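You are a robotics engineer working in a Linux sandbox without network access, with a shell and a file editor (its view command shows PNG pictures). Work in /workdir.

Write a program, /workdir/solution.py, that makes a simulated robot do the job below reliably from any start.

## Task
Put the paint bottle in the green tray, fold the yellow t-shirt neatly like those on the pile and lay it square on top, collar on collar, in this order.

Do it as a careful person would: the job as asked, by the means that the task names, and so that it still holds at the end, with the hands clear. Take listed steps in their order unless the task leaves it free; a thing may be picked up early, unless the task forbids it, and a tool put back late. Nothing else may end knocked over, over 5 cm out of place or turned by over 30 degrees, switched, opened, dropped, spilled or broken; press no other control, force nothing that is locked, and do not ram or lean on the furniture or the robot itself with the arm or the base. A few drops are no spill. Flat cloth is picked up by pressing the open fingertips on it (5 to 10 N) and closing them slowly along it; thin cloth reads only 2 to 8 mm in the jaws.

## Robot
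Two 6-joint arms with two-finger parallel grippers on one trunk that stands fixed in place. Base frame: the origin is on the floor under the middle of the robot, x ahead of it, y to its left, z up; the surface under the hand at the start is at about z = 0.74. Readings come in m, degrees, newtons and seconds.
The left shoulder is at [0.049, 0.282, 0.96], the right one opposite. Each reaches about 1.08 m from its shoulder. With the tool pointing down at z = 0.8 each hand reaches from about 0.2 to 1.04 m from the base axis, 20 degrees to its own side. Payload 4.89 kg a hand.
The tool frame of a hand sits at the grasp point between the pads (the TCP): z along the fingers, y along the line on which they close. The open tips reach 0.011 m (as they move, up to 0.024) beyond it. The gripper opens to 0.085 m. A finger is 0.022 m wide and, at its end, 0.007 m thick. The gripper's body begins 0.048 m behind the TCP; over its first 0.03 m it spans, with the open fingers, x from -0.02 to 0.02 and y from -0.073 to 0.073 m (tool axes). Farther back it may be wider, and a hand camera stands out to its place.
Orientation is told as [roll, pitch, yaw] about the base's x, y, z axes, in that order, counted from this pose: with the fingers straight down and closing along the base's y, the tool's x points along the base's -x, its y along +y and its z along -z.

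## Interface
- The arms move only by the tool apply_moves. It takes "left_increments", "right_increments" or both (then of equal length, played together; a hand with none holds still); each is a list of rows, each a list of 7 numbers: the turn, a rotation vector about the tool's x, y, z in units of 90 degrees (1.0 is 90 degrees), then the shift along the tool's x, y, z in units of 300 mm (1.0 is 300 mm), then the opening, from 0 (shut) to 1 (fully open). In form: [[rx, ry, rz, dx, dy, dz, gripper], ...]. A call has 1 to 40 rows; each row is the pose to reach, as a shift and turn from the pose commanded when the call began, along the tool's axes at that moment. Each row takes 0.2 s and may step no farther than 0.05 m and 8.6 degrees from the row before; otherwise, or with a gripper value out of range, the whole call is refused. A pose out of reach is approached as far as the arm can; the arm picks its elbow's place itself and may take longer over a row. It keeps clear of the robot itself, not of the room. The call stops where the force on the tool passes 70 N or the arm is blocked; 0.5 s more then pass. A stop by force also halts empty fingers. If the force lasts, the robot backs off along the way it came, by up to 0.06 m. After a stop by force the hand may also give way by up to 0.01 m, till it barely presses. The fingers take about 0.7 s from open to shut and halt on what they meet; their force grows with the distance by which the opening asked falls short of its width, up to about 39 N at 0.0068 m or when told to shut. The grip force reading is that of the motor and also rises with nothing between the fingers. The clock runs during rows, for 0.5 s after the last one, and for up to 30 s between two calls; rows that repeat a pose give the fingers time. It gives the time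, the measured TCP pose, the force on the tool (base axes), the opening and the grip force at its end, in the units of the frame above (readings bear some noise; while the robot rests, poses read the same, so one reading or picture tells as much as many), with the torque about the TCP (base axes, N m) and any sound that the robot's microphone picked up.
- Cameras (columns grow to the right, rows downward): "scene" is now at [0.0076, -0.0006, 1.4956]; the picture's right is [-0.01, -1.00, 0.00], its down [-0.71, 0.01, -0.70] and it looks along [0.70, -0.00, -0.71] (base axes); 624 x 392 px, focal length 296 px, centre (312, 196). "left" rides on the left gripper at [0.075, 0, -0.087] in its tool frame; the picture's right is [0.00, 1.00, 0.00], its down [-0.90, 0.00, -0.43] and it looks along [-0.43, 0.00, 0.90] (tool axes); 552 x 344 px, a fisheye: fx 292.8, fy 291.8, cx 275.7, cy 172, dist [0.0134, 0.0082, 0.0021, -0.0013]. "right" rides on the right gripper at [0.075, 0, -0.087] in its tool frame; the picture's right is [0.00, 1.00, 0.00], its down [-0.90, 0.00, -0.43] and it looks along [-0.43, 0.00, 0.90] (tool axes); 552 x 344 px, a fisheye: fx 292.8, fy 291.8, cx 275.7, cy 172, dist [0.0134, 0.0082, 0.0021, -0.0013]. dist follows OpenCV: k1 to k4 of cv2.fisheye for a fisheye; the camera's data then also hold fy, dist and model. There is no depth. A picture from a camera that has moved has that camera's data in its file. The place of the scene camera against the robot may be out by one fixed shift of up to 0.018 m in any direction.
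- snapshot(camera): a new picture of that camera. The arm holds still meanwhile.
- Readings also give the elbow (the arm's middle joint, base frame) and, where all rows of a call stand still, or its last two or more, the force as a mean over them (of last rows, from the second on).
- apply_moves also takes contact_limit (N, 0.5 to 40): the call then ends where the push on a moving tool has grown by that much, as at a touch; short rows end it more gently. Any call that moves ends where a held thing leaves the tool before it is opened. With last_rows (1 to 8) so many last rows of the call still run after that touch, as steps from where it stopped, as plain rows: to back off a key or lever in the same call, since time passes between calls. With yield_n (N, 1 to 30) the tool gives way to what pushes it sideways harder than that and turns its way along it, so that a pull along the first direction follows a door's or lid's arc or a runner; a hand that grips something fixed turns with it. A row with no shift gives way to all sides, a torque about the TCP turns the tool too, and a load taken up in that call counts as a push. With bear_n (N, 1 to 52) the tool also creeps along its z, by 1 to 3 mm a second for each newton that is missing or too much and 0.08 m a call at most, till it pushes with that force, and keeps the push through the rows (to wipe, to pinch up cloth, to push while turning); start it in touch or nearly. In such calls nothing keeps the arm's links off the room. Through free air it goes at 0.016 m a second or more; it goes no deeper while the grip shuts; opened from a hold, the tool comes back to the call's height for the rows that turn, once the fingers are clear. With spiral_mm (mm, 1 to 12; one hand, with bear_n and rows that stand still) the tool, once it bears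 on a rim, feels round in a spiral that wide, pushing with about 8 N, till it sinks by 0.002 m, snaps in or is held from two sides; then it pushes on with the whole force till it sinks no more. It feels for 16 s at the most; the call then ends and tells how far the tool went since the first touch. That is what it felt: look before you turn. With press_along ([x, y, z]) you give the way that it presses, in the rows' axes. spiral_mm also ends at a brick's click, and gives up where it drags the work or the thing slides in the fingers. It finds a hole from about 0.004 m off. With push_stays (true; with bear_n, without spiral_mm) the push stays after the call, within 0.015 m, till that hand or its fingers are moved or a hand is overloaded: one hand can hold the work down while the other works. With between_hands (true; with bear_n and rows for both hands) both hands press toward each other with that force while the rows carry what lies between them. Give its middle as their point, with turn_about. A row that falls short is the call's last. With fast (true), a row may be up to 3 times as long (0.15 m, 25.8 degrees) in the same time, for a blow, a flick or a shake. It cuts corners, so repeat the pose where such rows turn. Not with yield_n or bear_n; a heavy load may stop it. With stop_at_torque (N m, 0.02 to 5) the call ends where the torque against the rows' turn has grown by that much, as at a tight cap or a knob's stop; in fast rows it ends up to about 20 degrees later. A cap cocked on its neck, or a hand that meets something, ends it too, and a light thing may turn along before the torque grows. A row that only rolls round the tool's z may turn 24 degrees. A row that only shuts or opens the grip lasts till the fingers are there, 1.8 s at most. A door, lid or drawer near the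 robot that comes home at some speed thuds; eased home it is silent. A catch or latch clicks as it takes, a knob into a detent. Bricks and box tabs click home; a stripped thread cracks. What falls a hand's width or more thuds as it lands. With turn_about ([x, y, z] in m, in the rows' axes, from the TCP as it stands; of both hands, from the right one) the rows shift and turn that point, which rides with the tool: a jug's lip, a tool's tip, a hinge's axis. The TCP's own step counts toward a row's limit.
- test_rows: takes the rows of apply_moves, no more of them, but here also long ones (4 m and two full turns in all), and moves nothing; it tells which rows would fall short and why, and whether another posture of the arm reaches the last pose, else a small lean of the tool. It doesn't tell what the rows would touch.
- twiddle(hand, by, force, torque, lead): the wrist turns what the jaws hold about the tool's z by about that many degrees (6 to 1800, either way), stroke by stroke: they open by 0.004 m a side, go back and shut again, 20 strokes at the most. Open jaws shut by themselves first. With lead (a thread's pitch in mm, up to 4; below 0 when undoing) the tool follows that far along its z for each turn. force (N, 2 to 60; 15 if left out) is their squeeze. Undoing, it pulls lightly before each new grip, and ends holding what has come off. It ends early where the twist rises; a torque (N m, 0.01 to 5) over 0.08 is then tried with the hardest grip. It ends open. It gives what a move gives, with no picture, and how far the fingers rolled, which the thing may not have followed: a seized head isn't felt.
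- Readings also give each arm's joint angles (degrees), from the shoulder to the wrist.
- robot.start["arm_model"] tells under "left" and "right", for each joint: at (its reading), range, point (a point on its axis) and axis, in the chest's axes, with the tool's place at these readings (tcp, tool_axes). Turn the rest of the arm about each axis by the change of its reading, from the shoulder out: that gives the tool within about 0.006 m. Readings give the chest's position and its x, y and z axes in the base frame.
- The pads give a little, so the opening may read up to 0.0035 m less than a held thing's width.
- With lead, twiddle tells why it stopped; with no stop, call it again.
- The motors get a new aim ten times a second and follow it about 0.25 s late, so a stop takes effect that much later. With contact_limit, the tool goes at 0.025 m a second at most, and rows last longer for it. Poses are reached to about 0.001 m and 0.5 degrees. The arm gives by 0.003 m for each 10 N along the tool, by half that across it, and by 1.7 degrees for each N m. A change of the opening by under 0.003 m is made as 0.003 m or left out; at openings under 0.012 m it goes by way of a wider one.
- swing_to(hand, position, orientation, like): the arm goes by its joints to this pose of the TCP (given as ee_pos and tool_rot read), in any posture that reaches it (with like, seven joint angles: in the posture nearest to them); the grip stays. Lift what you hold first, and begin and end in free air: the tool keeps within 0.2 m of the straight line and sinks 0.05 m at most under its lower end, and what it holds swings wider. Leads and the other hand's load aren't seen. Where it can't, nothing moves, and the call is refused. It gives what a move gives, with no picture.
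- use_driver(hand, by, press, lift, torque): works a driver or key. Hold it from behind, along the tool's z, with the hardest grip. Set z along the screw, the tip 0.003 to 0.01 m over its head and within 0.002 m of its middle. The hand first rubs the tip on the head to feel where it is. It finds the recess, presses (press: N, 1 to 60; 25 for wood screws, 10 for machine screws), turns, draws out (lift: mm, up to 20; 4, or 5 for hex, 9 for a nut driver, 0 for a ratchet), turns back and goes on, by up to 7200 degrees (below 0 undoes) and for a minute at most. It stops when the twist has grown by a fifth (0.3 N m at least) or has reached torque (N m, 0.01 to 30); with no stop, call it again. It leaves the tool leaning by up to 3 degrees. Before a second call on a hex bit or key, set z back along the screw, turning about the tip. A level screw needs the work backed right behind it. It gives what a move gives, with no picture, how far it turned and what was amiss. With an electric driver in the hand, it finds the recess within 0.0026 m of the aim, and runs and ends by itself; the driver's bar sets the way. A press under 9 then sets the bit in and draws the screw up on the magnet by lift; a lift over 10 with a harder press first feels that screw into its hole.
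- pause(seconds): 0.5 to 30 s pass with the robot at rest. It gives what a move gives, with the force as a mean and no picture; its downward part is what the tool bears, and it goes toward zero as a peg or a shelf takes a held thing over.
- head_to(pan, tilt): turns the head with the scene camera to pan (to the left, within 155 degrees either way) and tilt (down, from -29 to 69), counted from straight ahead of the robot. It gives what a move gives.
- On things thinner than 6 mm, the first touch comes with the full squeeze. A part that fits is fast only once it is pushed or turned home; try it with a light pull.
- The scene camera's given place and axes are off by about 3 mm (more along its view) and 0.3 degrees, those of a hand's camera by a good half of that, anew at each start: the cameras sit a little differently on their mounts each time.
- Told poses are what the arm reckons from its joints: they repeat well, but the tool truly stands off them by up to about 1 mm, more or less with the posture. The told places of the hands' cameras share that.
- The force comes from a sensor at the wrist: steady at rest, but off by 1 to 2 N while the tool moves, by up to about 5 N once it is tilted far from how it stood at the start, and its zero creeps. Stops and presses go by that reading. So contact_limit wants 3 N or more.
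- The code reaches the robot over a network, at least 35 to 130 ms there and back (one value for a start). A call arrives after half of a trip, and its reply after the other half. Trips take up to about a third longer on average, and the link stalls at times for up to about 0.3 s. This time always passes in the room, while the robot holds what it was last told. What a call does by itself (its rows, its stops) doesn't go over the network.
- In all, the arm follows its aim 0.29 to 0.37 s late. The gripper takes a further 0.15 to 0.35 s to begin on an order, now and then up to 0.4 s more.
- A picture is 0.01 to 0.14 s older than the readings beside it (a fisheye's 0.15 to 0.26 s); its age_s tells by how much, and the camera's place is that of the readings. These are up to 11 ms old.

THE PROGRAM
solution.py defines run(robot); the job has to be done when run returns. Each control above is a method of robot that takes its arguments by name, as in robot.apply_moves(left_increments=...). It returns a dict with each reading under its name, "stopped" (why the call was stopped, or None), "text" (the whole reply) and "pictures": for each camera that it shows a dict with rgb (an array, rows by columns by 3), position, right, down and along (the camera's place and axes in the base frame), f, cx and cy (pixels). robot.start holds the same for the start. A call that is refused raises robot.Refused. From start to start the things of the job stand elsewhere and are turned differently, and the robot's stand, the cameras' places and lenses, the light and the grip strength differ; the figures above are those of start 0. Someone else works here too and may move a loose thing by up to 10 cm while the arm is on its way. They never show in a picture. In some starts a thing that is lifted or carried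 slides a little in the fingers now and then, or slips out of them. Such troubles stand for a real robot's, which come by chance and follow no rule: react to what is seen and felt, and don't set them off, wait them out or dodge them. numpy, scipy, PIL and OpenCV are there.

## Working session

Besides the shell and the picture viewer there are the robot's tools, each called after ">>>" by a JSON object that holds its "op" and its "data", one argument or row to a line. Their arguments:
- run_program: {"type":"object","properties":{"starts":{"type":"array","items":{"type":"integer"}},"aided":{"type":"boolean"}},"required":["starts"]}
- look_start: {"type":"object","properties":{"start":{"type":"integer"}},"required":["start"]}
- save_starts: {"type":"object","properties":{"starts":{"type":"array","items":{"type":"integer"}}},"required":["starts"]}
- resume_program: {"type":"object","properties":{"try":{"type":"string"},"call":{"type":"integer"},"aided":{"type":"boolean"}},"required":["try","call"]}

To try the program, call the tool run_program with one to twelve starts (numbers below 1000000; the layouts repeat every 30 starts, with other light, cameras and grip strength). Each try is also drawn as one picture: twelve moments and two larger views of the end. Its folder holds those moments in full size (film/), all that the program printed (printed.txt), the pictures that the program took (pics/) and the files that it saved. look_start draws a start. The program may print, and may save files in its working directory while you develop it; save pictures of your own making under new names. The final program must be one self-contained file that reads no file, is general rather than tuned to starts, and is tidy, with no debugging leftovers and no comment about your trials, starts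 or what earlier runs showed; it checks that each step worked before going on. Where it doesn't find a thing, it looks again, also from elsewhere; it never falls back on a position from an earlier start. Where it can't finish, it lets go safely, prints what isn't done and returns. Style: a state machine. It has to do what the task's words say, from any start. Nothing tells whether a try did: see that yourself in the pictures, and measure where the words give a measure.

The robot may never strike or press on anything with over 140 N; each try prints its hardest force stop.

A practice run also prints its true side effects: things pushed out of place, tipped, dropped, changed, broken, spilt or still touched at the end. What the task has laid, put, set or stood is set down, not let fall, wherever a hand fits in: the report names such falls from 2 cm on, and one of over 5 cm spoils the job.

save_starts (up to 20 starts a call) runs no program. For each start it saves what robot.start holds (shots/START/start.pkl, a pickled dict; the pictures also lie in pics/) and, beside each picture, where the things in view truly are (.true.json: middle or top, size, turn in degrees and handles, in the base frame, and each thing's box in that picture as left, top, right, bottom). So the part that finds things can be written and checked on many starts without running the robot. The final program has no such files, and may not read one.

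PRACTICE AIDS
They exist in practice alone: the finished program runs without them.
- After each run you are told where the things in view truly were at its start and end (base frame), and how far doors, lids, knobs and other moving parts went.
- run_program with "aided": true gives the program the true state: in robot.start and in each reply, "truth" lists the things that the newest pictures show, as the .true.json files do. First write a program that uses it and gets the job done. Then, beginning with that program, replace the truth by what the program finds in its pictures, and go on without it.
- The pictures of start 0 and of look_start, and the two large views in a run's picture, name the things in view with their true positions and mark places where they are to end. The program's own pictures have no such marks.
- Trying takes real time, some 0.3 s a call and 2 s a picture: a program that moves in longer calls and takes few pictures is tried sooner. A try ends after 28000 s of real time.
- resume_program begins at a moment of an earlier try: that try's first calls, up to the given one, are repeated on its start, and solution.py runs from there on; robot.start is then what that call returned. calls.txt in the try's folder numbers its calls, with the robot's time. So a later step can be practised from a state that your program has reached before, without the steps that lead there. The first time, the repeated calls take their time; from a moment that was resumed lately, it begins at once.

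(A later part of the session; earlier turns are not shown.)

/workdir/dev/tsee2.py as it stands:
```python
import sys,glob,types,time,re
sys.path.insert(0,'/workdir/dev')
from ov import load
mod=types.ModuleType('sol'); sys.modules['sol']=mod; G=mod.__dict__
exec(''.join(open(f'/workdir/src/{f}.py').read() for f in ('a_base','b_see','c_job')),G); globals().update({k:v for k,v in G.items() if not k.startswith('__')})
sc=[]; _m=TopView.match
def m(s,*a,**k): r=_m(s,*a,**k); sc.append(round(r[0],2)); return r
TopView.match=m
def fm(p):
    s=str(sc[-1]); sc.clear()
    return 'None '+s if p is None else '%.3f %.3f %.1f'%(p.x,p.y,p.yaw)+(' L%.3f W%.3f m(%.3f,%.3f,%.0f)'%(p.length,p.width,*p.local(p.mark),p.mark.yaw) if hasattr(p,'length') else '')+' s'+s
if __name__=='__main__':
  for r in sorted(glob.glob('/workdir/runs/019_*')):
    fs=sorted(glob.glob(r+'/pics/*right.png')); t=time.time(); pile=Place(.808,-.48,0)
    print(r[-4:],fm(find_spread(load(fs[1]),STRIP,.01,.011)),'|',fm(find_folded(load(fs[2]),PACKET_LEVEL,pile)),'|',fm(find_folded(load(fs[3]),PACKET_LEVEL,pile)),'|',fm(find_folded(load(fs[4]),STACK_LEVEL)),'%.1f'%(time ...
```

>>> {"op": "run_program", "data": {
  "starts": [3120,3121,3122,3123,3124,3125,3126,3127,3128,3129,3130,3131],
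  "aided": true
}}

```text
start 3120: the program ran to its end; ended at 327 s after 132 calls; force stops 0; side effects: none; picture: runs/032_start3120/film.png
truly, at the start (base frame, m): paint bottle middle [0.759, -0.299, 0.79], turned -88.0 degrees; green tray inside top [0.759, 0.193, 0.744], turned -81.0 degrees; yellow t-shirt middle [0.799, -0.075, 0.742], its own corners (two of the hem, then the upper outer ends) [[0.616, 0.06, 0.742], [0.616, -0.21, 0.745], [0.886, -0.285, 0.743], [0.887, 0.134, 0.743]], the middle of its top edge [0.96, -0.075, 0.742], 100% lying open; green tray middle [0.759, 0.193, 0.75], turned -81.0 degrees; folded yellow t-shirt middle [0.785, -0.473, 0.77], turned -68.0 degrees; folded yellow t-shirt middle [0.78, -0.466, 0.75], turned -71.0 degrees
truly, at the end (base frame, m): paint bottle middle [0.762, 0.198, 0.794], turned -52.0 degrees; green tray inside top [0.759, 0.193, 0.744], turned -81.0 degrees; yellow t-shirt middle [0.779, -0.477, 0.792], its own corners (two of the hem, then the upper outer ends) [[0.837, -0.402, 0.787], [0.86, -0.49, 0.791], [0.816, -0.44, 0.793], [0.817, -0.465, 0.785]], the middle of its top edge [0.863, -0.445, 0.782], 29% lying open; folded yellow t-shirt middle [0.784, -0.474, 0.77], turned -68.0 degrees; folded yellow t-shirt middle [0.78, -0.466, 0.75], turned -71.0 degrees; paint pot strip middle [0.76, 0.65, 0.748], turned -12.0 degrees
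Trying again: the paint bottle is no longer where it was
Trying again: staged slip
Done.

start 3121: the program ran to its end; ended at 385 s after 164 calls; force stops 0; side effects: none; picture: runs/032_start3121/film.png
truly, at the start (base frame, m): paint bottle middle [0.717, -0.269, 0.79], turned -60.0 degrees; green tray inside top [0.71, 0.182, 0.744], turned -100.0 degrees; yellow t-shirt middle [0.799, -0.075, 0.742], its own corners (two of the hem, then the upper outer ends) [[0.616, 0.06, 0.742], [0.616, -0.21, 0.745], [0.886, -0.285, 0.743], [0.887, 0.134, 0.743]], the middle of its top edge [0.96, -0.075, 0.742], 100% lying open; folded yellow t-shirt middle [0.722, -0.497, 0.77], turned -94.0 degrees; folded yellow t-shirt middle [0.719, -0.498, 0.75], turned -97.0 degrees; green tray middle [0.71, 0.182, 0.75], turned -100.0 degrees
truly, at the end (base frame, m): paint bottle middle [0.71, 0.181, 0.794], turned -28.0 degrees; green tray inside top [0.71, 0.182, 0.744], turned -100.0 degrees; yellow t-shirt middle [0.713, -0.493, 0.791], its own corners (two of the hem, then the upper outer ends) [[0.798, -0.469, 0.791], [0.788, -0.524, 0.789], [0.751, -0.454, 0.794], [0.745, -0.536, 0.79]], the middle of its top edge [0.803, -0.492, 0.789], 27% lying open; folded yellow t-shirt middle [0.722, -0.497, 0.77], turned -94.0 degrees; folded yellow t-shirt middle [0.719, -0.498, 0.75], turned -97.0 degrees; paint pot strip middle [0.76, 0.65, 0.748], turned -12.0 degrees; green tray middle [0.71, 0.182, 0.75], turned -100.0 degrees
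Trying again: the paint bottle is no longer where it was
Trying again: staged slip
Trying again: stopped in row 4 (right hand): the held thing left the tool; the commanded pose is now the measured one
Done.

start 3122: the program ran to its end; ended at 417 s after 180 calls; force stops 0; side effects: none; picture: runs/032_start3122/film.png
truly, at the start (base frame, m): paint bottle middle [0.867, -0.293, 0.79], turned -91.0 degrees; green tray inside top [0.799, 0.205, 0.744], turned -95.0 degrees; yellow t-shirt middle [0.849, -0.075, 0.742], its own corners (two of the hem, then the upper outer ends) [[0.666, 0.059, 0.742], [0.666, -0.21, 0.745], [0.936, -0.285, 0.743], [0.937, 0.134, 0.743]], the middle of its top edge [1.01, -0.075, 0.742], 100% lying open; folded yellow t-shirt middle [0.779, -0.481, 0.77], turned -88.0 degrees; folded yellow t-shirt middle [0.776, -0.478, 0.75], turned -90.0 degrees; green tray middle [0.799, 0.205, 0.75], turned -95.0 degrees
truly, at the end (base frame, m): paint bottle middle [0.8, 0.204, 0.794], turned -56.0 degrees; green tray inside top [0.799, 0.205, 0.744], turned -95.0 degrees; yellow t-shirt middle [0.772, -0.483, 0.791], its own corners (two of the hem, then the upper outer ends) [[0.85, -0.442, 0.787], [0.844, -0.547, 0.793], [0.82, -0.45, 0.793], [0.81, -0.511, 0.786]], the middle of its top edge [0.862, -0.478, 0.782], 29% lying open; folded yellow t-shirt middle [0.779, -0.481, 0.77], turned -88.0 degrees; folded yellow t-shirt middle [0.776, -0.478, 0.75], turned -90.0 degrees; paint pot strip middle [0.81, 0.65, 0.748], turned -12.0 degrees
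Trying again: the paint bottle is no longer where it was
Trying again: staged slip
Done.

start 3123: the program ran to its end; ended at 327 s after 152 calls; force stops 0; side effects: tee pile on the floor; picture: runs/032_start3123/film.png
truly, at the start (base frame, m): paint bottle middle [0.737, -0.242, 0.79], turned -66.0 degrees; green tray inside top [0.759, 0.196, 0.744], turned -87.0 degrees; yellow t-shirt middle [0.849, -0.025, 0.742], its own corners (two of the hem, then the upper outer ends) [[0.667, 0.109, 0.742], [0.666, -0.16, 0.745], [0.936, -0.235, 0.743], [0.937, 0.184, 0.743]], the middle of its top edge [1.01, -0.025, 0.742], 100% lying open; green tray middle [0.759, 0.196, 0.75], turned -87.0 degrees; folded yellow t-shirt middle [0.824, -0.451, 0.77], turned -93.0 degrees; folded yellow t-shirt middle [0.82, -0.451, 0.75], turned -96.0 degrees
truly, at the end (base frame, m): paint bottle middle [0.76, 0.197, 0.794], turned -37.0 degrees; green tray inside top [0.759, 0.196, 0.744], turned -87.0 degrees; yellow t-shirt middle [0.987, -0.505, 0.755], its own corners (two of the hem, then the upper outer ends) [[1.069, -0.483, 0.742], [1.01, -0.516, 0.741], [1.039, -0.477, 0.766], [1.02, -0.549, 0.751]], the middle of its top edge [1.072, -0.523, 0.742], 26% lying open; folded yellow t-shirt middle [0.772, -0.474, 0.75], turned -101.0 degrees; masking tape middle [1.23, -0.496, 0.752], turned -90.0 degrees; paint pot strip middle [0.81, 0.7, 0.748], turned -12.0 degrees; cross divider middle [0.961, -0.905, 0.776], turned -90.0 degrees; cross divider middle [0.925, -0.905, 0.776], turned -90.0 degrees; divider rest middle [0.925, -0.905, 0.753], turned -90.0 degrees; long divider middle [0.889, -0.905, 0.776], turned -90.0 degrees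; green tray middle [0.759, 0.196, 0.75], turned -87.0 degrees
Trying again: the paint bottle is no longer where it was
Trying again: staged slip
Trying again: stopped in row 4 (right hand): the held thing left the tool; the commanded pose is now the measured one
Giving up: slide_packet keeps failing
Not done: lay the t-shirt square on the pile

start 3124: the program ran to its end; ended at 369 s after 148 calls; force stops 0; side effects: none; picture: runs/032_start3124/film.png
truly, at the start (base frame, m): paint bottle middle [0.827, -0.309, 0.79], turned -105.0 degrees; green tray inside top [0.765, 0.2, 0.744], turned -85.0 degrees; yellow t-shirt middle [0.849, -0.075, 0.742], its own corners (two of the hem, then the upper outer ends) [[0.666, 0.059, 0.742], [0.666, -0.21, 0.745], [0.936, -0.285, 0.743], [0.937, 0.134, 0.743]], the middle of its top edge [1.01, -0.075, 0.742], 100% lying open; green tray middle [0.765, 0.2, 0.75], turned -85.0 degrees
truly, at the end (base frame, m): paint bottle middle [0.765, 0.199, 0.794], turned -71.0 degrees; green tray inside top [0.765, 0.2, 0.744], turned -85.0 degrees; yellow t-shirt middle [0.792, -0.475, 0.788], its own corners (two of the hem, then the upper outer ends) [[0.848, -0.44, 0.751], [0.844, -0.516, 0.772], [0.844, -0.448, 0.785], [0.823, -0.51, 0.789]], the middle of its top edge [0.859, -0.481, 0.745], 26% lying open; folded yellow t-shirt middle [0.744, -0.476, 0.77], turned -87.0 degrees; folded yellow t-shirt middle [0.743, -0.473, 0.75], turned -90.0 degrees; paint pot strip middle [0.81, 0.65, 0.748], turned -12.0 degrees; green tray middle [0.765, 0.2, 0.75], turned -85.0 degrees
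Trying again: the paint bottle is no longer where it was
Trying again: staged slip
Giving up: the t-shirt does not lie square on the pile
Not done: lay the t-shirt square on the pile

start 3125: the program ran to its end; ended at 387 s after 151 calls; force stops 0; side effects: none; picture: runs/032_start3125/film.png
truly, at the start (base frame, m): paint bottle middle [0.809, -0.27, 0.79], turned -75.0 degrees; green tray inside top [0.81, 0.201, 0.744], turned -117.0 degrees; yellow t-shirt middle [0.899, -0.075, 0.742], its own corners (two of the hem, then the upper outer ends) [[0.716, 0.059, 0.742], [0.716, -0.21, 0.745], [0.986, -0.285, 0.743], [0.987, 0.134, 0.743]], the middle of its top edge [1.06, -0.075, 0.742], 100% lying open; green tray middle [0.81, 0.201, 0.75], turned -117.0 degrees
truly, at the end (base frame, m): paint bottle middle [0.807, 0.204, 0.794], turned -44.0 degrees; green tray inside top [0.81, 0.201, 0.744], turned -117.0 degrees; yellow t-shirt middle [0.811, -0.488, 0.792], its own corners (two of the hem, then the upper outer ends) [[0.885, -0.435, 0.789], [0.885, -0.513, 0.79], [0.845, -0.435, 0.795], [0.849, -0.51, 0.79]], the middle of its top edge [0.898, -0.488, 0.782], 28% lying open; folded yellow t-shirt middle [0.809, -0.493, 0.77], turned -88.0 degrees; folded yellow t-shirt middle [0.806, -0.49, 0.75], turned -90.0 degrees; paint pot strip middle [0.86, 0.65, 0.748], turned -12.0 degrees
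Trying again: the paint bottle is no longer where it was
Trying again: staged slip
Done.

start 3126: the program ran to its end; ended at 176 s after 77 calls; force stops 0; side effects: tee paint on the floor; picture: runs/032_start3126/film.png
truly, at the start (base frame, m): paint bottle middle [0.686, -0.191, 0.79], turned -74.0 degrees; green tray inside top [0.751, 0.177, 0.744], turned -91.0 degrees; yellow t-shirt middle [0.849, -0.025, 0.742], its own corners (two of the hem, then the upper outer ends) [[0.667, 0.109, 0.742], [0.666, -0.16, 0.745], [0.936, -0.235, 0.743], [0.937, 0.184, 0.743]], the middle of its top edge [1.01, -0.025, 0.742], 100% lying open; folded yellow t-shirt middle [0.815, -0.416, 0.77], turned -100.0 degrees; folded yellow t-shirt middle [0.812, -0.42, 0.75], turned -102.0 degrees; green tray middle [0.751, 0.177, 0.75], turned -91.0 degrees
truly, at the end (base frame, m): paint bottle middle [0.641, -0.111, 0.019], turned 101.0 degrees; green tray inside top [0.751, 0.177, 0.744], turned -91.0 degrees; yellow t-shirt middle [0.849, -0.025, 0.742], its own corners (two of the hem, then the upper outer ends) [[0.666, 0.109, 0.742], [0.666, -0.16, 0.744], [0.936, -0.235, 0.743], [0.937, 0.184, 0.743]], the middle of its top edge [1.01, -0.025, 0.742], 100% lying open; paint pot strip middle [0.81, 0.7, 0.748], turned -12.0 degrees; folded yellow t-shirt middle [0.815, -0.416, 0.77], turned -100.0 degrees; folded yellow t-shirt middle [0.812, -0.42, 0.75], turned -102.0 degrees; green tray middle [0.751, 0.177, 0.75], turned -91.0 degrees
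Trying again: the paint bottle is no longer where it was
Trying again: stopped in row 2 (right hand): the held thing left the tool; the commanded pose is now the measured one
Trying again: stopped in row 2 (right hand): the held thing left the tool; the commanded pose is now the measured one
Giving up: no paint bottle was found
Not done: put the paint bottle in the tray; fold the t-shirt; lay the t-shirt square on the pile

start 3127: the program ran to its end; ended at 398 s after 169 calls; force stops 0; side effects: none; picture: runs/032_start3127/film.png
truly, at the start (base frame, m): paint bottle middle [0.629, -0.188, 0.79], turned -81.0 degrees; green tray inside top [0.684, 0.273, 0.744], turned -89.0 degrees; yellow t-shirt middle [0.799, 0.025, 0.742], its own corners (two of the hem, then the upper outer ends) [[0.617, 0.16, 0.742], [0.616, -0.11, 0.745], [0.886, -0.185, 0.743], [0.887, 0.234, 0.743]], the middle of its top edge [0.96, 0.025, 0.742], 100% lying open; green tray middle [0.684, 0.273, 0.75], turned -89.0 degrees; folded yellow t-shirt middle [0.725, -0.348, 0.77], turned -84.0 degrees; folded yellow t-shirt middle [0.723, -0.343, 0.75], turned -87.0 degrees
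truly, at the end (base frame, m): paint bottle middle [0.685, 0.276, 0.794], turned -51.0 degrees; green tray inside top [0.684, 0.273, 0.744], turned -89.0 degrees; yellow t-shirt middle [0.717, -0.348, 0.792], its own corners (two of the hem, then the upper outer ends) [[0.802, -0.308, 0.791], [0.795, -0.38, 0.789], [0.748, -0.299, 0.795], [0.751, -0.373, 0.789]], the middle of its top edge [0.804, -0.332, 0.787], 28% lying open; folded yellow t-shirt middle [0.725, -0.348, 0.77], turned -84.0 degrees; folded yellow t-shirt middle [0.723, -0.343, 0.75], turned -87.0 degrees; green tray middle [0.684, 0.273, 0.75], turned -89.0 degrees; paint pot strip middle [0.76, 0.75, 0.748], turned -12.0 degrees; long wall middle [0.633, -0.83, 0.762], turned 90.0 degrees; long wall middle [0.685, -0.83, 0.762], turned -90.0 degrees
Trying again: the paint bottle is no longer where it was
Trying again: staged slip
Trying again: stopped in row 4 (right hand): the held thing left the tool; the commanded pose is now the measured one
Done.

start 3128: the program ran to its end; ended at 406 s after 178 calls; force stops 0; side effects: none; picture: runs/032_start3128/film.png
truly, at the start (base frame, m): paint bottle middle [0.714, -0.198, 0.79], turned -109.0 degrees; green tray inside top [0.753, 0.281, 0.744], turned -95.0 degrees; yellow t-shirt middle [0.849, 0.025, 0.742], its own corners (two of the hem, then the upper outer ends) [[0.667, 0.159, 0.742], [0.666, -0.11, 0.745], [0.936, -0.185, 0.743], [0.937, 0.234, 0.743]], the middle of its top edge [1.01, 0.025, 0.742], 100% lying open; folded yellow t-shirt middle [0.833, -0.37, 0.77], turned -70.0 degrees; folded yellow t-shirt middle [0.829, -0.362, 0.75], turned -73.0 degrees; green tray middle [0.753, 0.281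, 0.75], turned -95.0 degrees
truly, at the end (base frame, m): paint bottle middle [0.753, 0.287, 0.794], turned -79.0 degrees; green tray inside top [0.753, 0.281, 0.744], turned -95.0 degrees; yellow t-shirt middle [0.824, -0.374, 0.792], its own corners (two of the hem, then the upper outer ends) [[0.891, -0.313, 0.787], [0.903, -0.395, 0.791], [0.859, -0.327, 0.793], [0.859, -0.372, 0.785]], the middle of its top edge [0.909, -0.348, 0.782], 28% lying open; folded yellow t-shirt middle [0.833, -0.37, 0.77], turned -70.0 degrees; green tray middle [0.753, 0.281, 0.75], turned -95.0 degrees; folded yellow t-shirt middle [0.829, -0.362, 0.75], turned -73.0 degrees; long wall middle [0.683, -0.83, 0.762], turned 90.0 degrees; paint pot strip middle [0.81, 0.75, 0.748], turned -12.0 degrees; long wall middle [0.735, -0.83, 0.762], turned -90.0 degrees
Trying again: the paint bottle is no longer where it was
Trying again: staged slip
Done.

start 3129: the program ran to its end; ended at 433 s after 199 calls; force stops 0; side effects: none; picture: runs/032_start3129/film.png
truly, at the start (base frame, m): paint bottle middle [0.742, -0.162, 0.79], turned -79.0 degrees; green tray inside top [0.726, 0.25, 0.744], turned -88.0 degrees; yellow t-shirt middle [0.849, 0.025, 0.742], its own corners (two of the hem, then the upper outer ends) [[0.667, 0.159, 0.742], [0.666, -0.11, 0.745], [0.936, -0.185, 0.743], [0.937, 0.234, 0.743]], the middle of its top edge [1.01, 0.025, 0.742], 100% lying open; green tray middle [0.726, 0.25, 0.75], turned -88.0 degrees
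truly, at the end (base frame, m): paint bottle middle [0.727, 0.251, 0.794], turned -46.0 degrees; green tray inside top [0.726, 0.25, 0.744], turned -88.0 degrees; yellow t-shirt middle [0.746, -0.389, 0.792], its own corners (two of the hem, then the upper outer ends) [[0.823, -0.377, 0.789], [0.796, -0.475, 0.791], [0.803, -0.359, 0.795], [0.772, -0.442, 0.786]], the middle of its top edge [0.836, -0.404, 0.782], 29% lying open; folded yellow t-shirt middle [0.758, -0.393, 0.77], turned -106.0 degrees; folded yellow t-shirt middle [0.768, -0.396, 0.75], turned -104.0 degrees; green tray middle [0.726, 0.25, 0.75], turned -88.0 degrees; long wall middle [0.683, -0.83, 0.762], turned 90.0 degrees; paint pot strip middle [0.81, 0.75, 0.748], turned -12.0 degrees; long wall middle [0.735, -0.83, 0.762], turned -90.0 degrees
Trying again: the paint bottle is no longer where it was
Trying again: stopped in row 2 (right hand): the held thing left the tool; the commanded pose is now the measured one
Trying again: staged slip
Done.

start 3130: the program ran to its end; ended at 366 s after 147 calls; force stops 0; side effects: none; picture: runs/032_start3130/film.png
truly, at the start (base frame, m): paint bottle middle [0.688, -0.32, 0.79], turned -109.0 degrees; green tray inside top [0.739, 0.147, 0.744], turned -95.0 degrees; yellow t-shirt middle [0.848, -0.125, 0.742], its own corners (two of the hem, then the upper outer ends) [[0.666, 0.009, 0.742], [0.666, -0.26, 0.745], [0.936, -0.335, 0.743], [0.936, 0.084, 0.743]], the middle of its top edge [1.009, -0.125, 0.742], 100% lying open; green tray middle [0.739, 0.147, 0.75], turned -95.0 degrees; folded yellow t-shirt middle [0.857, -0.515, 0.77], turned -113.0 degrees; folded yellow t-shirt middle [0.854, -0.515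, 0.75], turned -116.0 degrees
truly, at the end (base frame, m): paint bottle middle [0.74, 0.15, 0.794], turned -74.0 degrees; green tray inside top [0.739, 0.147, 0.744], turned -95.0 degrees; yellow t-shirt middle [0.845, -0.511, 0.788], its own corners (two of the hem, then the upper outer ends) [[0.912, -0.515, 0.749], [0.873, -0.576, 0.76], [0.895, -0.49, 0.795], [0.865, -0.541, 0.785]], the middle of its top edge [0.905, -0.542, 0.749], 24% lying open; folded yellow t-shirt middle [0.801, -0.491, 0.77], turned -120.0 degrees; folded yellow t-shirt middle [0.801, -0.488, 0.75], turned -122.0 degrees; paint pot strip middle [0.81, 0.6, 0.748], turned -12.0 degrees
Trying again: the paint bottle is no longer where it was
Trying again: staged slip
Giving up: the t-shirt does not lie square on the pile
Not done: lay the t-shirt square on the pile

start 3131: the program ran to its end; ended at 378 s after 150 calls; force stops 0; side effects: none; picture: runs/032_start3131/film.png
truly, at the start (base frame, m): paint bottle middle [0.7, -0.205, 0.79], turned -59.0 degrees; green tray inside top [0.706, 0.276, 0.744], turned -70.0 degrees; yellow t-shirt middle [0.799, 0.025, 0.742], its own corners (two of the hem, then the upper outer ends) [[0.617, 0.16, 0.742], [0.616, -0.11, 0.745], [0.886, -0.185, 0.743], [0.887, 0.234, 0.743]], the middle of its top edge [0.96, 0.025, 0.742], 100% lying open; green tray middle [0.706, 0.276, 0.75], turned -70.0 degrees; folded yellow t-shirt middle [0.737, -0.387, 0.77], turned -92.0 degrees; folded yellow t-shirt middle [0.733, -0.387, 0.75], turned -94.0 degrees
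truly, at the end (base frame, m): paint bottle middle [0.704, 0.279, 0.794], turned -26.0 degrees; green tray inside top [0.706, 0.276, 0.744], turned -70.0 degrees; yellow t-shirt middle [0.735, -0.387, 0.792], its own corners (two of the hem, then the upper outer ends) [[0.819, -0.352, 0.787], [0.802, -0.428, 0.79], [0.777, -0.362, 0.793], [0.771, -0.411, 0.79]], the middle of its top edge [0.821, -0.383, 0.783], 28% lying open; folded yellow t-shirt middle [0.725, -0.392, 0.77], turned -95.0 degrees; folded yellow t-shirt middle [0.722, -0.393, 0.75], turned -97.0 degrees; green tray middle [0.706, 0.276, 0.75], turned -70.0 degrees; paint pot strip middle [0.76, 0.75, 0.748], turned -12.0 degrees; long wall middle [0.633, -0.83, 0.762], turned 90.0 degrees; long wall middle [0.685, -0.83, 0.762], turned -90.0 degrees
Trying again: the paint bottle is no longer where it was
Trying again: staged slip
Done.
```

```bash
cd /workdir; cp dev/final_031.py solution.py; cut -c1-330 runs/032_start3126/log.txt | head -50
```

```text
variant bottle [-0.028 -0.01 ] tray [ 0.021 -0.056] slip 0
SEE 18.2 (27 s) 1 tray x=0.7481 y=0.1789 yaw=-1.5891 TRUE [{'centre': [0.751, 0.177, 0.75], 'yaw': -91.0, 'tilt': 0, 'size': [0.11, 0.15, 0.02]}] 
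SEE 27.0 (38 s) 2 paint bottle x=0.6855 y=-0.1897 yaw=0.0 upright=1.0 TRUE [{'centre': [0.686, -0.191, 0.79], 'yaw': -74.0, 'tilt': 0, 'size': [0.038, 0.038, 0.1]}] 
  mv 32.6 let_go None | l [0.5492, 0.4999, 0.9996] [0.1, 0.2, 60.3] F[0.4, -0.2, 1.0] g0.0851 | r [0.586, -0.2308, 0.8678] [-0.4, 45.2, -157.0] F[-0.8, 0.2, 0.3] g0.0699 
  mv 33.7 let_go None | l [0.5493, 0.4997, 0.9996] [0.1, 0.2, 60.3] F[1.2, 0.1, 1.1] g0.0851 | r [0.5865, -0.2309, 0.9302] [-0.4, 45.2, -157.1] F[-0.9, -0.1, 0.1] g0.0699 
SEE 42.8 (58 s) 3 tray x=0.7501 y=0.1778 yaw=-1.2775 TRUE [{'centre': [0.751, 0.177, 0.75], 'yaw': -91.0, 'tilt': 0, 'size': [0.11, 0.15, 0.02]}] 
SEE 51.5 (69 s) 4 paint bottle x=0.686 y=-0.1897 yaw=0.0 upright=1.0 TRUE [{'centre': [0.686, -0.191, 0.79], 'yaw': -74.0, 'tilt': 0, 'size': [0.038, 0.038, 0.1]}] 
  mv 60.7 move_bottle>grip_bottle None | r [0.6861, -0.1892, 0.7902] [0.1, 45.2, -156.2] F[-0.8, -0.1, 0.2] g0.0703 
  mv 62.9 move_bottle>grip_bottle>carry None | r [0.6866, -0.1892, 0.7904] [0.0, 45.2, -156.3] F[-0.3, -0.2, 0.3] g0.0372 
  mv 64.2 move_bottle>carry stopped in row 2 (right hand): the held thing left the tool; the commanded pose is now the measured one | r [0.6859, -0.1893, 0.8459] [0.1, 45.4, -156.2] F[-0.5, -0.1, 0.7] g0.0247 
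  mv 65.3 let_go stopped in row 2 (right hand): the force on the tool changed by as much as was asked; the commanded pose now lies on the row's line, as far along as the tool got | r [0.6857, -0.1894, 0.8459] [0.2, 45.3, -156.2] F[-1.3, 0.0, 1.2] g0.0247 
  mv 67.4 let_go None | l [0.5497, 0.5002, 1.0003] [0.0, 0.0, 60.0] F[0.7, 0.4, 1.4] g0.0851 | r [0.6857, -0.1894, 0.8459] [0.2, 45.3, -156.2] F[-0.9, 0.0, 0.1] g0.0604 
  mv 68.8 let_go None | l [0.5497, 0.5001, 1.0003] [0.0, 0.0, 60.0] F[0.5, 0.6, 1.4] g0.0851 | r [0.6859, -0.1895, 0.9302] [0.2, 45.3, -156.2] F[-1.2, 0.1, 0.1] g0.0604 
SEE 81.1 (107 s) 5 tray x=0.7486 y=0.178 yaw=-1.0991 TRUE [{'centre': [0.751, 0.177, 0.75], 'yaw': -91.0, 'tilt': 0, 'size': [0.11, 0.15, 0.02]}] 
SEE 89.8 (119 s) 6 paint bottle x=0.6926 y=-0.1844 yaw=0.0 upright=1.0 TRUE [{'centre': [0.692, -0.187, 0.79], 'yaw': -77.0, 'tilt': 0, 'size': [0.038, 0.038, 0.1]}] 
  mv 99.0 move_bottle>grip_bottle None | r [0.6925, -0.1843, 0.7897] [0.3, 45.0, -155.6] F[-1.2, 0.3, 0.3] g0.0699 
  mv 101.4 move_bottle>grip_bottle>carry None | r [0.6924, -0.1842, 0.7898] [0.2, 45.0, -155.6] F[-1.1, 0.3, 0.0] g0.0372 
  mv 102.7 move_bottle>carry stopped in row 2 (right hand): the held thing left the tool; the commanded pose is now the measured one | r [0.6922, -0.184, 0.8454] [0.3, 45.0, -155.5] F[-1.1, 0.1, -0.1] g0.0258 
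  mv 106.4 let_go None | r [0.6923, -0.1839, 0.7699] [0.3, 45.1, -155.5] F[-0.7, 0.0, 0.2] g0.0 SOUND
  mv 108.7 let_go None | l [0.55, 0.4997, 1.002] [0.4, 0.1, 60.0] F[1.1, -0.2, 0.9] g0.0851 | r [0.6922, -0.1839, 0.7698] [0.3, 45.0, -155.5] F[-0.8, 0.0, 0.4] g0.0604 
  mv 110.2 let_go None | l [0.5499, 0.4996, 1.002] [0.4, 0.1, 60.0] F[0.3, -0.3, 0.7] g0.0851 | r [0.6918, -0.1838, 0.9299] [0.3, 45.0, -155.5] F[-1.3, 0.4, 0.1] g0.0604 
SEE 119.3 (182 s) 7 tray x=0.7487 y=0.1775 yaw=-1.0814 TRUE [{'centre': [0.751, 0.177, 0.75], 'yaw': -91.0, 'tilt': 0, 'size': [0.11, 0.15, 0.02]}] 
SEE 173.3 (258 s) 8 paint bottle None TRUE [{'centre': [0.641, -0.111, 0.019], 'yaw': 101.0, 'tilt': 90, 'size': [0.038, 0.038, 0.1]}] 
  mv 175.0 let_go None | l [0.7502, 0.4983, 1.0059] [0.5, 15.1, -178.2] F[0.0, -0.4, 0.8] g0.0851 | r [0.5503, -0.4989, 1.0001] [0.2, -0.3, -60.3] F[0.2, 0.0, -0.6] g0.0844 
  mv 175.9 let_go None | l [0.7502, 0.4983, 1.0059] [0.5, 15.0, -178.2] F[0.1, -0.4, 0.9] g0.0851 | r [0.5503, -0.4989, 1.0001] [0.2, -0.3, -60.3] F[0.0, -0.2, -0.5] g0.0844 
END real 260.82661867141724
```

View /workdir/runs/032_start3126/film.png

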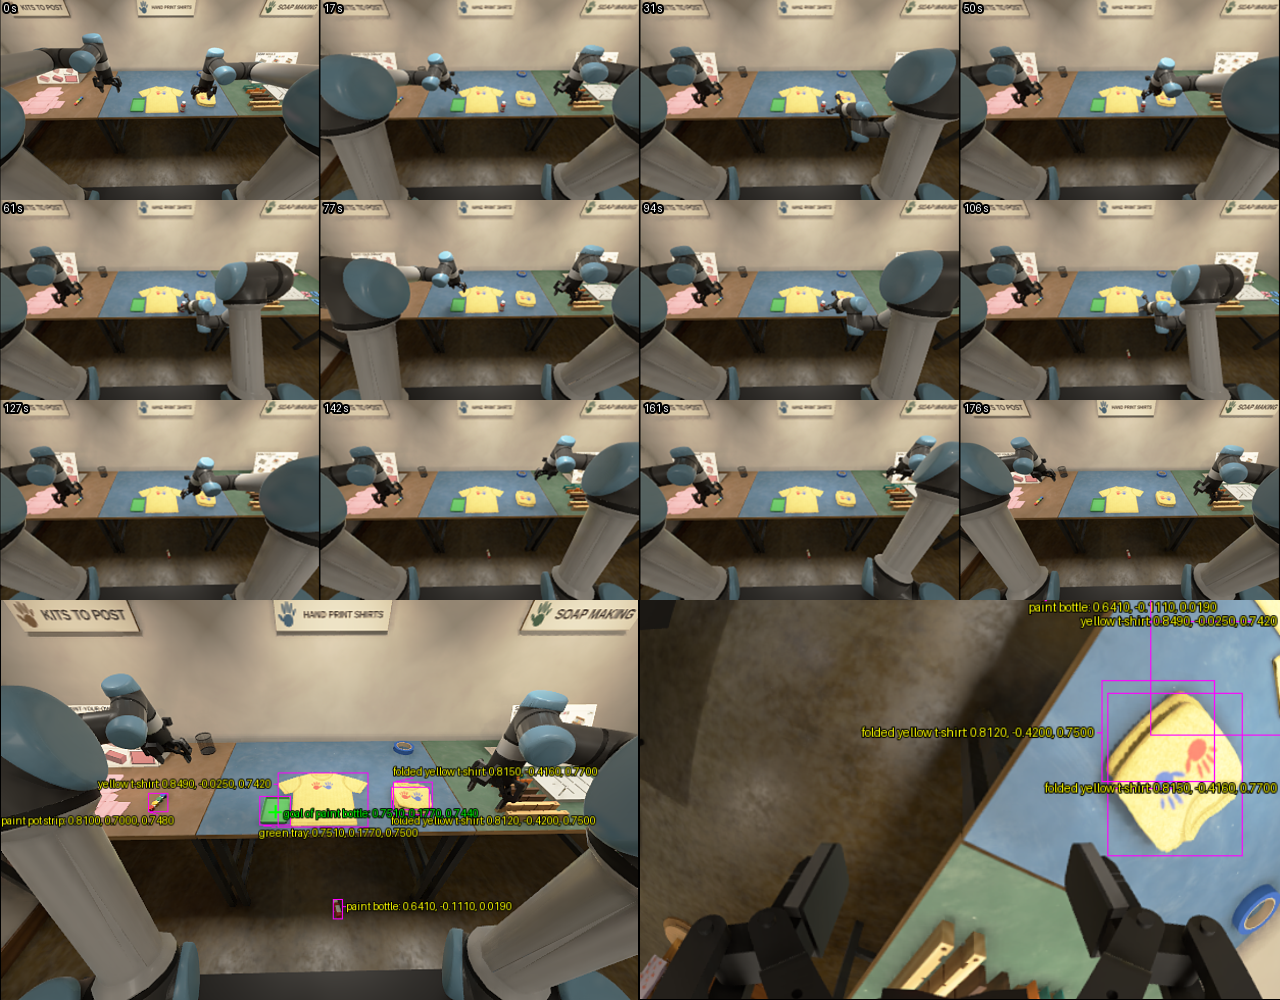

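```bash
cd /workdir
grep -h "grip_bottle>carry" runs/02[2-4]_*/log.txt runs/032_*/log.txt | grep -o " g0[0-9.]*" | sort | uniq -c | tr '\n' ';'; echo; grep -h "carry stopped" runs/*/log.txt | cut -c1-40,130-260; for s in 3123 3124 3130; do echo == $s; awk '/stack_packet/{f=1} f' runs/032_start$s/log.txt | grep SEE | sed 's/TRUE.*//' | cut -c1-170; done
```

```text
     16  g0.0371;     18  g0.0372;      1  g0.0374;      5  g0.0375;     12  g0.0376;      5  g0.0377;      1  g0.0378;
  mv 64.9 move_bottle>set_down>carry stommanded pose now lies on the row's line, as far along as the tool got | l [0.8781, 0.3164, 0.8098] [0.1, 25.2, 167.6] F[-0.2, -0.3,
  mv 49.6 move_bottle>set_down>carry stoommanded pose now lies on the row's line, as far along as the tool got | r [0.7618, 0.1681, 0.8088] [0.1, 25.0, -133.2] F[-0.1, -0.
  mv 41.6 move_bottle>set_down>carry stoommanded pose now lies on the row's line, as far along as the tool got | r [0.7434, 0.091, 0.8094] [-0.3, 25.2, -137.5] F[0.1, -0.8
  mv 48.9 move_bottle>set_down>carry stoommanded pose now lies on the row's line, as far along as the tool got | r [0.7582, 0.1295, 0.8097] [0.0, 24.8, -135.3] F[0.1, 0.7,
  mv 49.3 move_bottle>set_down>carry stoommanded pose now lies on the row's line, as far along as the tool got | r [0.7433, 0.1947, 0.8088] [0.0, 25.1, -131.3] F[0.5, -0.2
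  mv 58.7 move_bottle>set_down>carry stoommanded pose now lies on the row's line, as far along as the tool got | r [0.8606, 0.217, 0.8096] [0.1, 34.9, -134.0] F[0.0, 0.9, 
  mv 50.2 move_bottle>set_down>carry stoommanded pose now lies on the row's line, as far along as the tool got | r [0.7771, 0.1452, 0.8092] [0.2, 24.8, -135.2] F[0.5, -1.0
  mv 50.8 move_bottle>set_down>carry stoommanded pose now lies on the row's line, as far along as the tool got | r [0.7496, 0.2857, 0.8099] [-0.2, 25.0, -127.1] F[1.0, 0.3
  mv 64.9 move_bottle>set_down>carry stommanded pose now lies on the row's line, as far along as the tool got | l [0.8797, 0.3164, 0.8094] [0.0, 25.0, 167.1] F[-0.5, -0.4,
  mv 50.7 move_bottle>set_down>carry stoommanded pose now lies on the row's line, as far along as the tool got | r [0.6864, 0.3015, 0.8098] [0.2, 25.1, -123.9] F[0.0, 0.2,
  mv 53.9 move_bottle>set_down>carry stoommanded pose now lies on the row's line, as far along as the tool got | r [0.8088, 0.2029, 0.8089] [-0.2, 25.1, -133.2] F[1.0, 1.5
  mv 50.7 move_bottle>set_down>carry stoommanded pose now lies on the row's line, as far along as the tool got | r [0.7384, 0.1512, 0.8091] [-0.1, 24.8, -133.4] F[-0.9, 0.
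  mv 48.8 move_bottle>set_down>carry stoommanded pose now lies on the row's line, as far along as the tool got | r [0.7046, 0.1459, 0.8096] [-0.3, 25.0, -132.4] F[-0.6, -0
  mv 54.9 move_bottle>set_down>carry stoommanded pose now lies on the row's line, as far along as the tool got | r [0.6816, 0.2713, 0.8086] [0.2, 25.1, -125.2] F[0.5, 1.6,
  mv 50.5 move_bottle>set_down>carry stoommanded pose now lies on the row's line, as far along as the tool got | r [0.7451, 0.1942, 0.8094] [-0.3, 25.1, -131.4] F[0.7, -2.
  mv 66.4 move_bottle>set_down>carry stommanded pose now lies on the row's line, as far along as the tool got | l [0.8778, 0.3162, 0.8088] [0.0, 25.3, 167.1] F[-0.6, -1.2,
  mv 40.2 move_bottle>set_down>carry stoommanded pose now lies on the row's line, as far along as the tool got | r [0.7412, 0.0919, 0.8086] [-0.1, 25.1, -137.3] F[0.4, -0.
  mv 50.2 move_bottle>set_down>carry stoommanded pose now lies on the row's line, as far along as the tool got | r [0.7445, 0.1938, 0.8095] [0.1, 25.1, -131.4] F[0.8, 2.5,
  mv 50.0 move_bottle>set_down>carry stoommanded pose now lies on the row's line, as far along as the tool got | r [0.7452, 0.1882, 0.8085] [-0.2, 24.9, -131.6] F[2.6, -0.
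  mv 50.0 move_bottle>set_down>carry stoommanded pose now lies on the row's line, as far along as the tool got | r [0.7453, 0.1862, 0.8085] [0.1, 25.1, -131.9] F[-0.1, 1.0
  mv 40.7 move_bottle>set_down>carry stoommanded pose now lies on the row's line, as far along as the tool got | r [0.7412, 0.0925, 0.8086] [-0.3, 25.2, -137.0] F[-0.6, 0.
  mv 50.4 move_bottle>set_down>carry stoommanded pose now lies on the row's line, as far along as the tool got | r [0.7388, 0.147, 0.8097] [0.0, 24.8, -133.6] F[-0.7, 1.4,
  mv 50.4 move_bottle>set_down>carry stoommanded pose now lies on the row's line, as far along as the tool got | r [0.7464, 0.1948, 0.8091] [-0.1, 24.9, -131.5] F[-0.8, -0
  mv 71.3 move_bottle>set_down>carry stomanded pose now lies on the row's line, as far along as the tool got | l [0.9409, 0.4947, 0.8385] [-0.1, 25.0, 178.7] F[-0.6, -0.1,
  mv 41.2 move_bottle>set_down>carry stoommanded pose now lies on the row's line, as far along as the tool got | r [0.7444, 0.0882, 0.8105] [0.2, 24.9, -137.3] F[0.0, -0.4
  mv 64.2 move_bottle>carry stopped in rne | r [0.6859, -0.1893, 0.8459] [0.1, 45.4, -156.2] F[-0.5, -0.1, 0.7] g0.0247 
  mv 102.7 move_bottle>carry stopped in one | r [0.6922, -0.184, 0.8454] [0.3, 45.0, -155.5] F[-1.1, 0.1, -0.1] g0.0258 
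  mv 64.3 move_bottle>carry stopped in rne | r [0.742, -0.1622, 0.8446] [0.1, 44.9, -155.0] F[2.0, 0.3, -1.8] g0.0252 
== 3123
SEE 262.9 (1232 s) 16 packet x=0.8984 y=-0.4495 yaw=6.8924 length=0.23 width=0.179 mark=x=0.9191 y=-0.4473 yaw=5.6593 
SEE 266.5 (1239 s) 17 pile x=0.8502 y=-0.4525 yaw=-3.6933 length=0.227 width=0.17 mark=x=0.7954 y=-0.4434 yaw=-2.7232 
SEE 269.7 (1245 s) 18 packet x=0.8999 y=-0.4506 yaw=6.5148 length=0.228 width=0.179 mark=x=0.9265 y=-0.4448 yaw=3.9011 
SEE 272.7 (1252 s) 19 packet x=0.9 y=-0.45 yaw=6.7078 length=0.229 width=0.179 mark=x=0.9246 y=-0.4452 yaw=6.6608 
SEE 288.2 (1479 s) 21 packet x=1.0948 y=-0.4633 yaw=-2.9218 length=0.172 width=0.163 mark=x=1.0825 y=-0.4618 yaw=0.4401 
SEE 291.2 (1484 s) 22 packet x=1.0951 y=-0.4636 yaw=-3.0653 length=0.172 width=0.163 mark=x=1.0831 y=-0.462 yaw=0.6438 
SEE 298.4 (1496 s) 23 pile x=0.7704 y=-0.4633 yaw=-12.4232 length=0.16 width=0.149 mark=x=0.7455 y=-0.453 yaw=-9.5664 
SEE 302.8 (1503 s) 24 packet x=1.095 y=-0.4636 yaw=-3.0386 length=0.172 width=0.164 mark=x=1.083 y=-0.462 yaw=0.5592 
SEE 305.8 (1508 s) 25 packet x=1.0952 y=-0.4637 yaw=-3.0478 length=0.173 width=0.164 mark=x=1.0823 y=-0.4621 yaw=0.6464 
SEE 317.2 (1578 s) 26 packet x=1.0007 y=-0.5066 yaw=-3.8989 length=0.179 width=0.167 mark=x=0.9807 y=-0.5065 yaw=-6.6642 
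== 3124
SEE 313.6 (1391 s) 16 packet None 
SEE 323.7 (1406 s) 17 stack x=0.8213 y=-0.4818 yaw=-6.9515 length=0.202 width=0.165 mark=x=0.8489 y=-0.4824 yaw=-7.4318 
SEE 346.2 (1540 s) 18 stack x=0.7594 y=-0.4759 yaw=-2.7965 length=0.202 width=0.166 mark=x=0.7825 y=-0.4743 yaw=-2.454 
SEE 366.4 (1626 s) 19 stack x=0.7582 y=-0.4752 yaw=-2.6773 length=0.2 width=0.166 mark=x=0.781 y=-0.4722 yaw=-3.2587 
== 3130
SEE 312.1 (1445 s) 16 packet None 
SEE 322.1 (1461 s) 17 stack x=0.8742 y=-0.5217 yaw=-18.7304 length=0.208 width=0.157 mark=x=0.8959 y=-0.5257 yaw=-13.2229 
SEE 344.2 (1571 s) 18 stack x=0.8191 y=-0.4998 yaw=-26.7935 length=0.204 width=0.158 mark=x=0.8352 y=-0.5045 yaw=-23.8202 
SEE 363.5 (1662 s) 19 stack x=0.8186 y=-0.4999 yaw=-27.2185 length=0.204 width=0.159 mark=x=0.8355 y=-0.504 yaw=-24.9174 
```

```bash
cd /workdir; cat dev/sheet2.py | head -30; ls runs/032_start3123/*.pkl runs/032_start3124/*.pkl runs/032_start3130/*.pkl | sed 's/.*start//' | tr '\n' ' '
```

```text
"""sheet2.py NNN col...   col = name[:index] of a saved look; one tile per run and col, in the found frame"""
import sys,glob,pickle,re,os
sys.path.insert(0,'/workdir/dev')
from tsee2 import *
from PIL import Image
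LEV=dict(strip=.01,packet=.012,pile=.033,stack=.048)
def sees(r):
    out=[]
    for l in open(r+'/log.txt'):
        m=re.match(r'SEE \S+ \(\d+ s\) (\d+) (.+?) x=(\S+) y=(\S+) yaw=(\S+)',l)
        if m: out.append((int(m[1]),m[2],Place(*map(float,m.groups()[2:]))))
    return out
def tile(r,col,half=.12,px=.0009):
    name,_,i=col.partition(':'); i=int(i or -1); n=int(2*half/px); fs=sorted(glob.glob(f'{r}/v*_{name}.pkl'))
    if not -len(fs)<=i<len(fs): return np.zeros((n,n,3),np.uint8)
    pic=pickle.load(open(fs[i],'rb')); k=int(os.path.basename(fs[i])[1:3])
    if name.startswith('side'): im=cv2.resize(np.ascontiguousarray(pic['rgb'][::-1,::-1][60:330,130:420]),(n,n))
    else:
        S=sees(r); p=[s[2] for s in S if s[0]<=k and s[1]==('pile' if name=='stack' else name)] or [S[-1][2]]; p=p[-1]
        if name=='strip': half,px=half*1.7,px*1.7
        t=half-np.arange(n)*px; U,V=np.meshgrid(t,t,indexing='ij')
        im=cv2.remap(np.ascontiguousarray(pic['rgb']),*project(pic,p.at(U[...,None],V[...,None],LEV[name])),cv2.INTER_CUBIC)
        im=(255*(im/255.)**1.6).astype(np.uint8)
        for e,c in ((0,(255,0,255)),(.025,(0,255,255))):
            a,b=(.178 if name=='strip' else .089)+e,.0815+e; cv2.rectangle(im,(int((half-b)/px),int((half-a)/px)),(int((half+b)/px),int((half+a)/px)),c,1)
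    cv2.putText(im,r.split('start')[-1]+' '+col,(3,n-4),0,.45,(255,255,255),1); return im
if __name__=='__main__':
    runs=sorted(glob.glob(f'/workdir/runs/{sys.argv[1]}_*'),key=lambda p:int(p.split('start')[-1].split('_')[0])); rows=[]
    for i in range(0,len(runs),6):
        for col in sys.argv[2:]:
3123/v01_tray.pkl 3123/v02_paintbottle.pkl 3123/v03_tray.pkl 3123/v04_paintbottle.pkl 3123/v05_tray.pkl 3123/v06_paintbottle.pkl 3123/v07_flatt-shirt.pkl 3123/v08_strip.pkl 3123/v09_packet.pkl 3123/v10_pile.pkl 3123/v11_packet.pkl 3123/v12_packet.pkl 3123/v13_packet.pkl 3123/v14_pile.pkl 3123/v15_packet.pkl 3123/v16_packet.pkl 3123/v17_pile.pkl 3123/v18_packet.pkl 3123/v19_packet.pkl 3123/v20_packet.pkl 3123/v21_packet.pkl 3123/v22_packet.pkl 3123/v23_pile.pkl 3123/v24_packet.pkl 3123/v25_packet.pkl 3123/v26_packet.pkl 3124/v01_tray.pkl 3124/v02_paintbottle.pkl 3124/v03_tray.pkl 3124/v04_paintbottle.pkl 3124/v05_tray.pkl 3124/v06_paintbottle.pkl 3124/v07_flatt-shirt.pkl 3124/v08_strip.pkl 3124/v09_packet.pkl 3124/v10_pile.pkl 3124/v11_packet.pkl 3124/v12_packet.pkl 3124/v13_packet.pkl 3124/v14_pile.pkl 3124/v15_packet.pkl 3124/v16_packet.pkl 3124/v17_stack.pkl 3124/v18_stack.pkl 3124/v19_stack.pkl 3130/v01_tray.pkl 3130/v02_paintbottle.pkl 3130/v03_tray.pkl 3130/v04_paintbottle.pkl 3130/v05_tray.pkl 3130/v06_paintbottle.pkl 3130/v07_flatt-shirt.pkl 3130/v08_strip.pkl 3130/v09_packet.pkl 3130/v10_pile.pkl 3130/v11_packet.pkl 3130/v12_packet.pkl 3130/v13_packet.pkl 3130/v14_pile.pkl 3130/v15_packet.pkl 3130/v16_packet.pkl 3130/v17_stack.pkl 3130/v18_stack.pkl 3130/v19_stack.pkl 
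```

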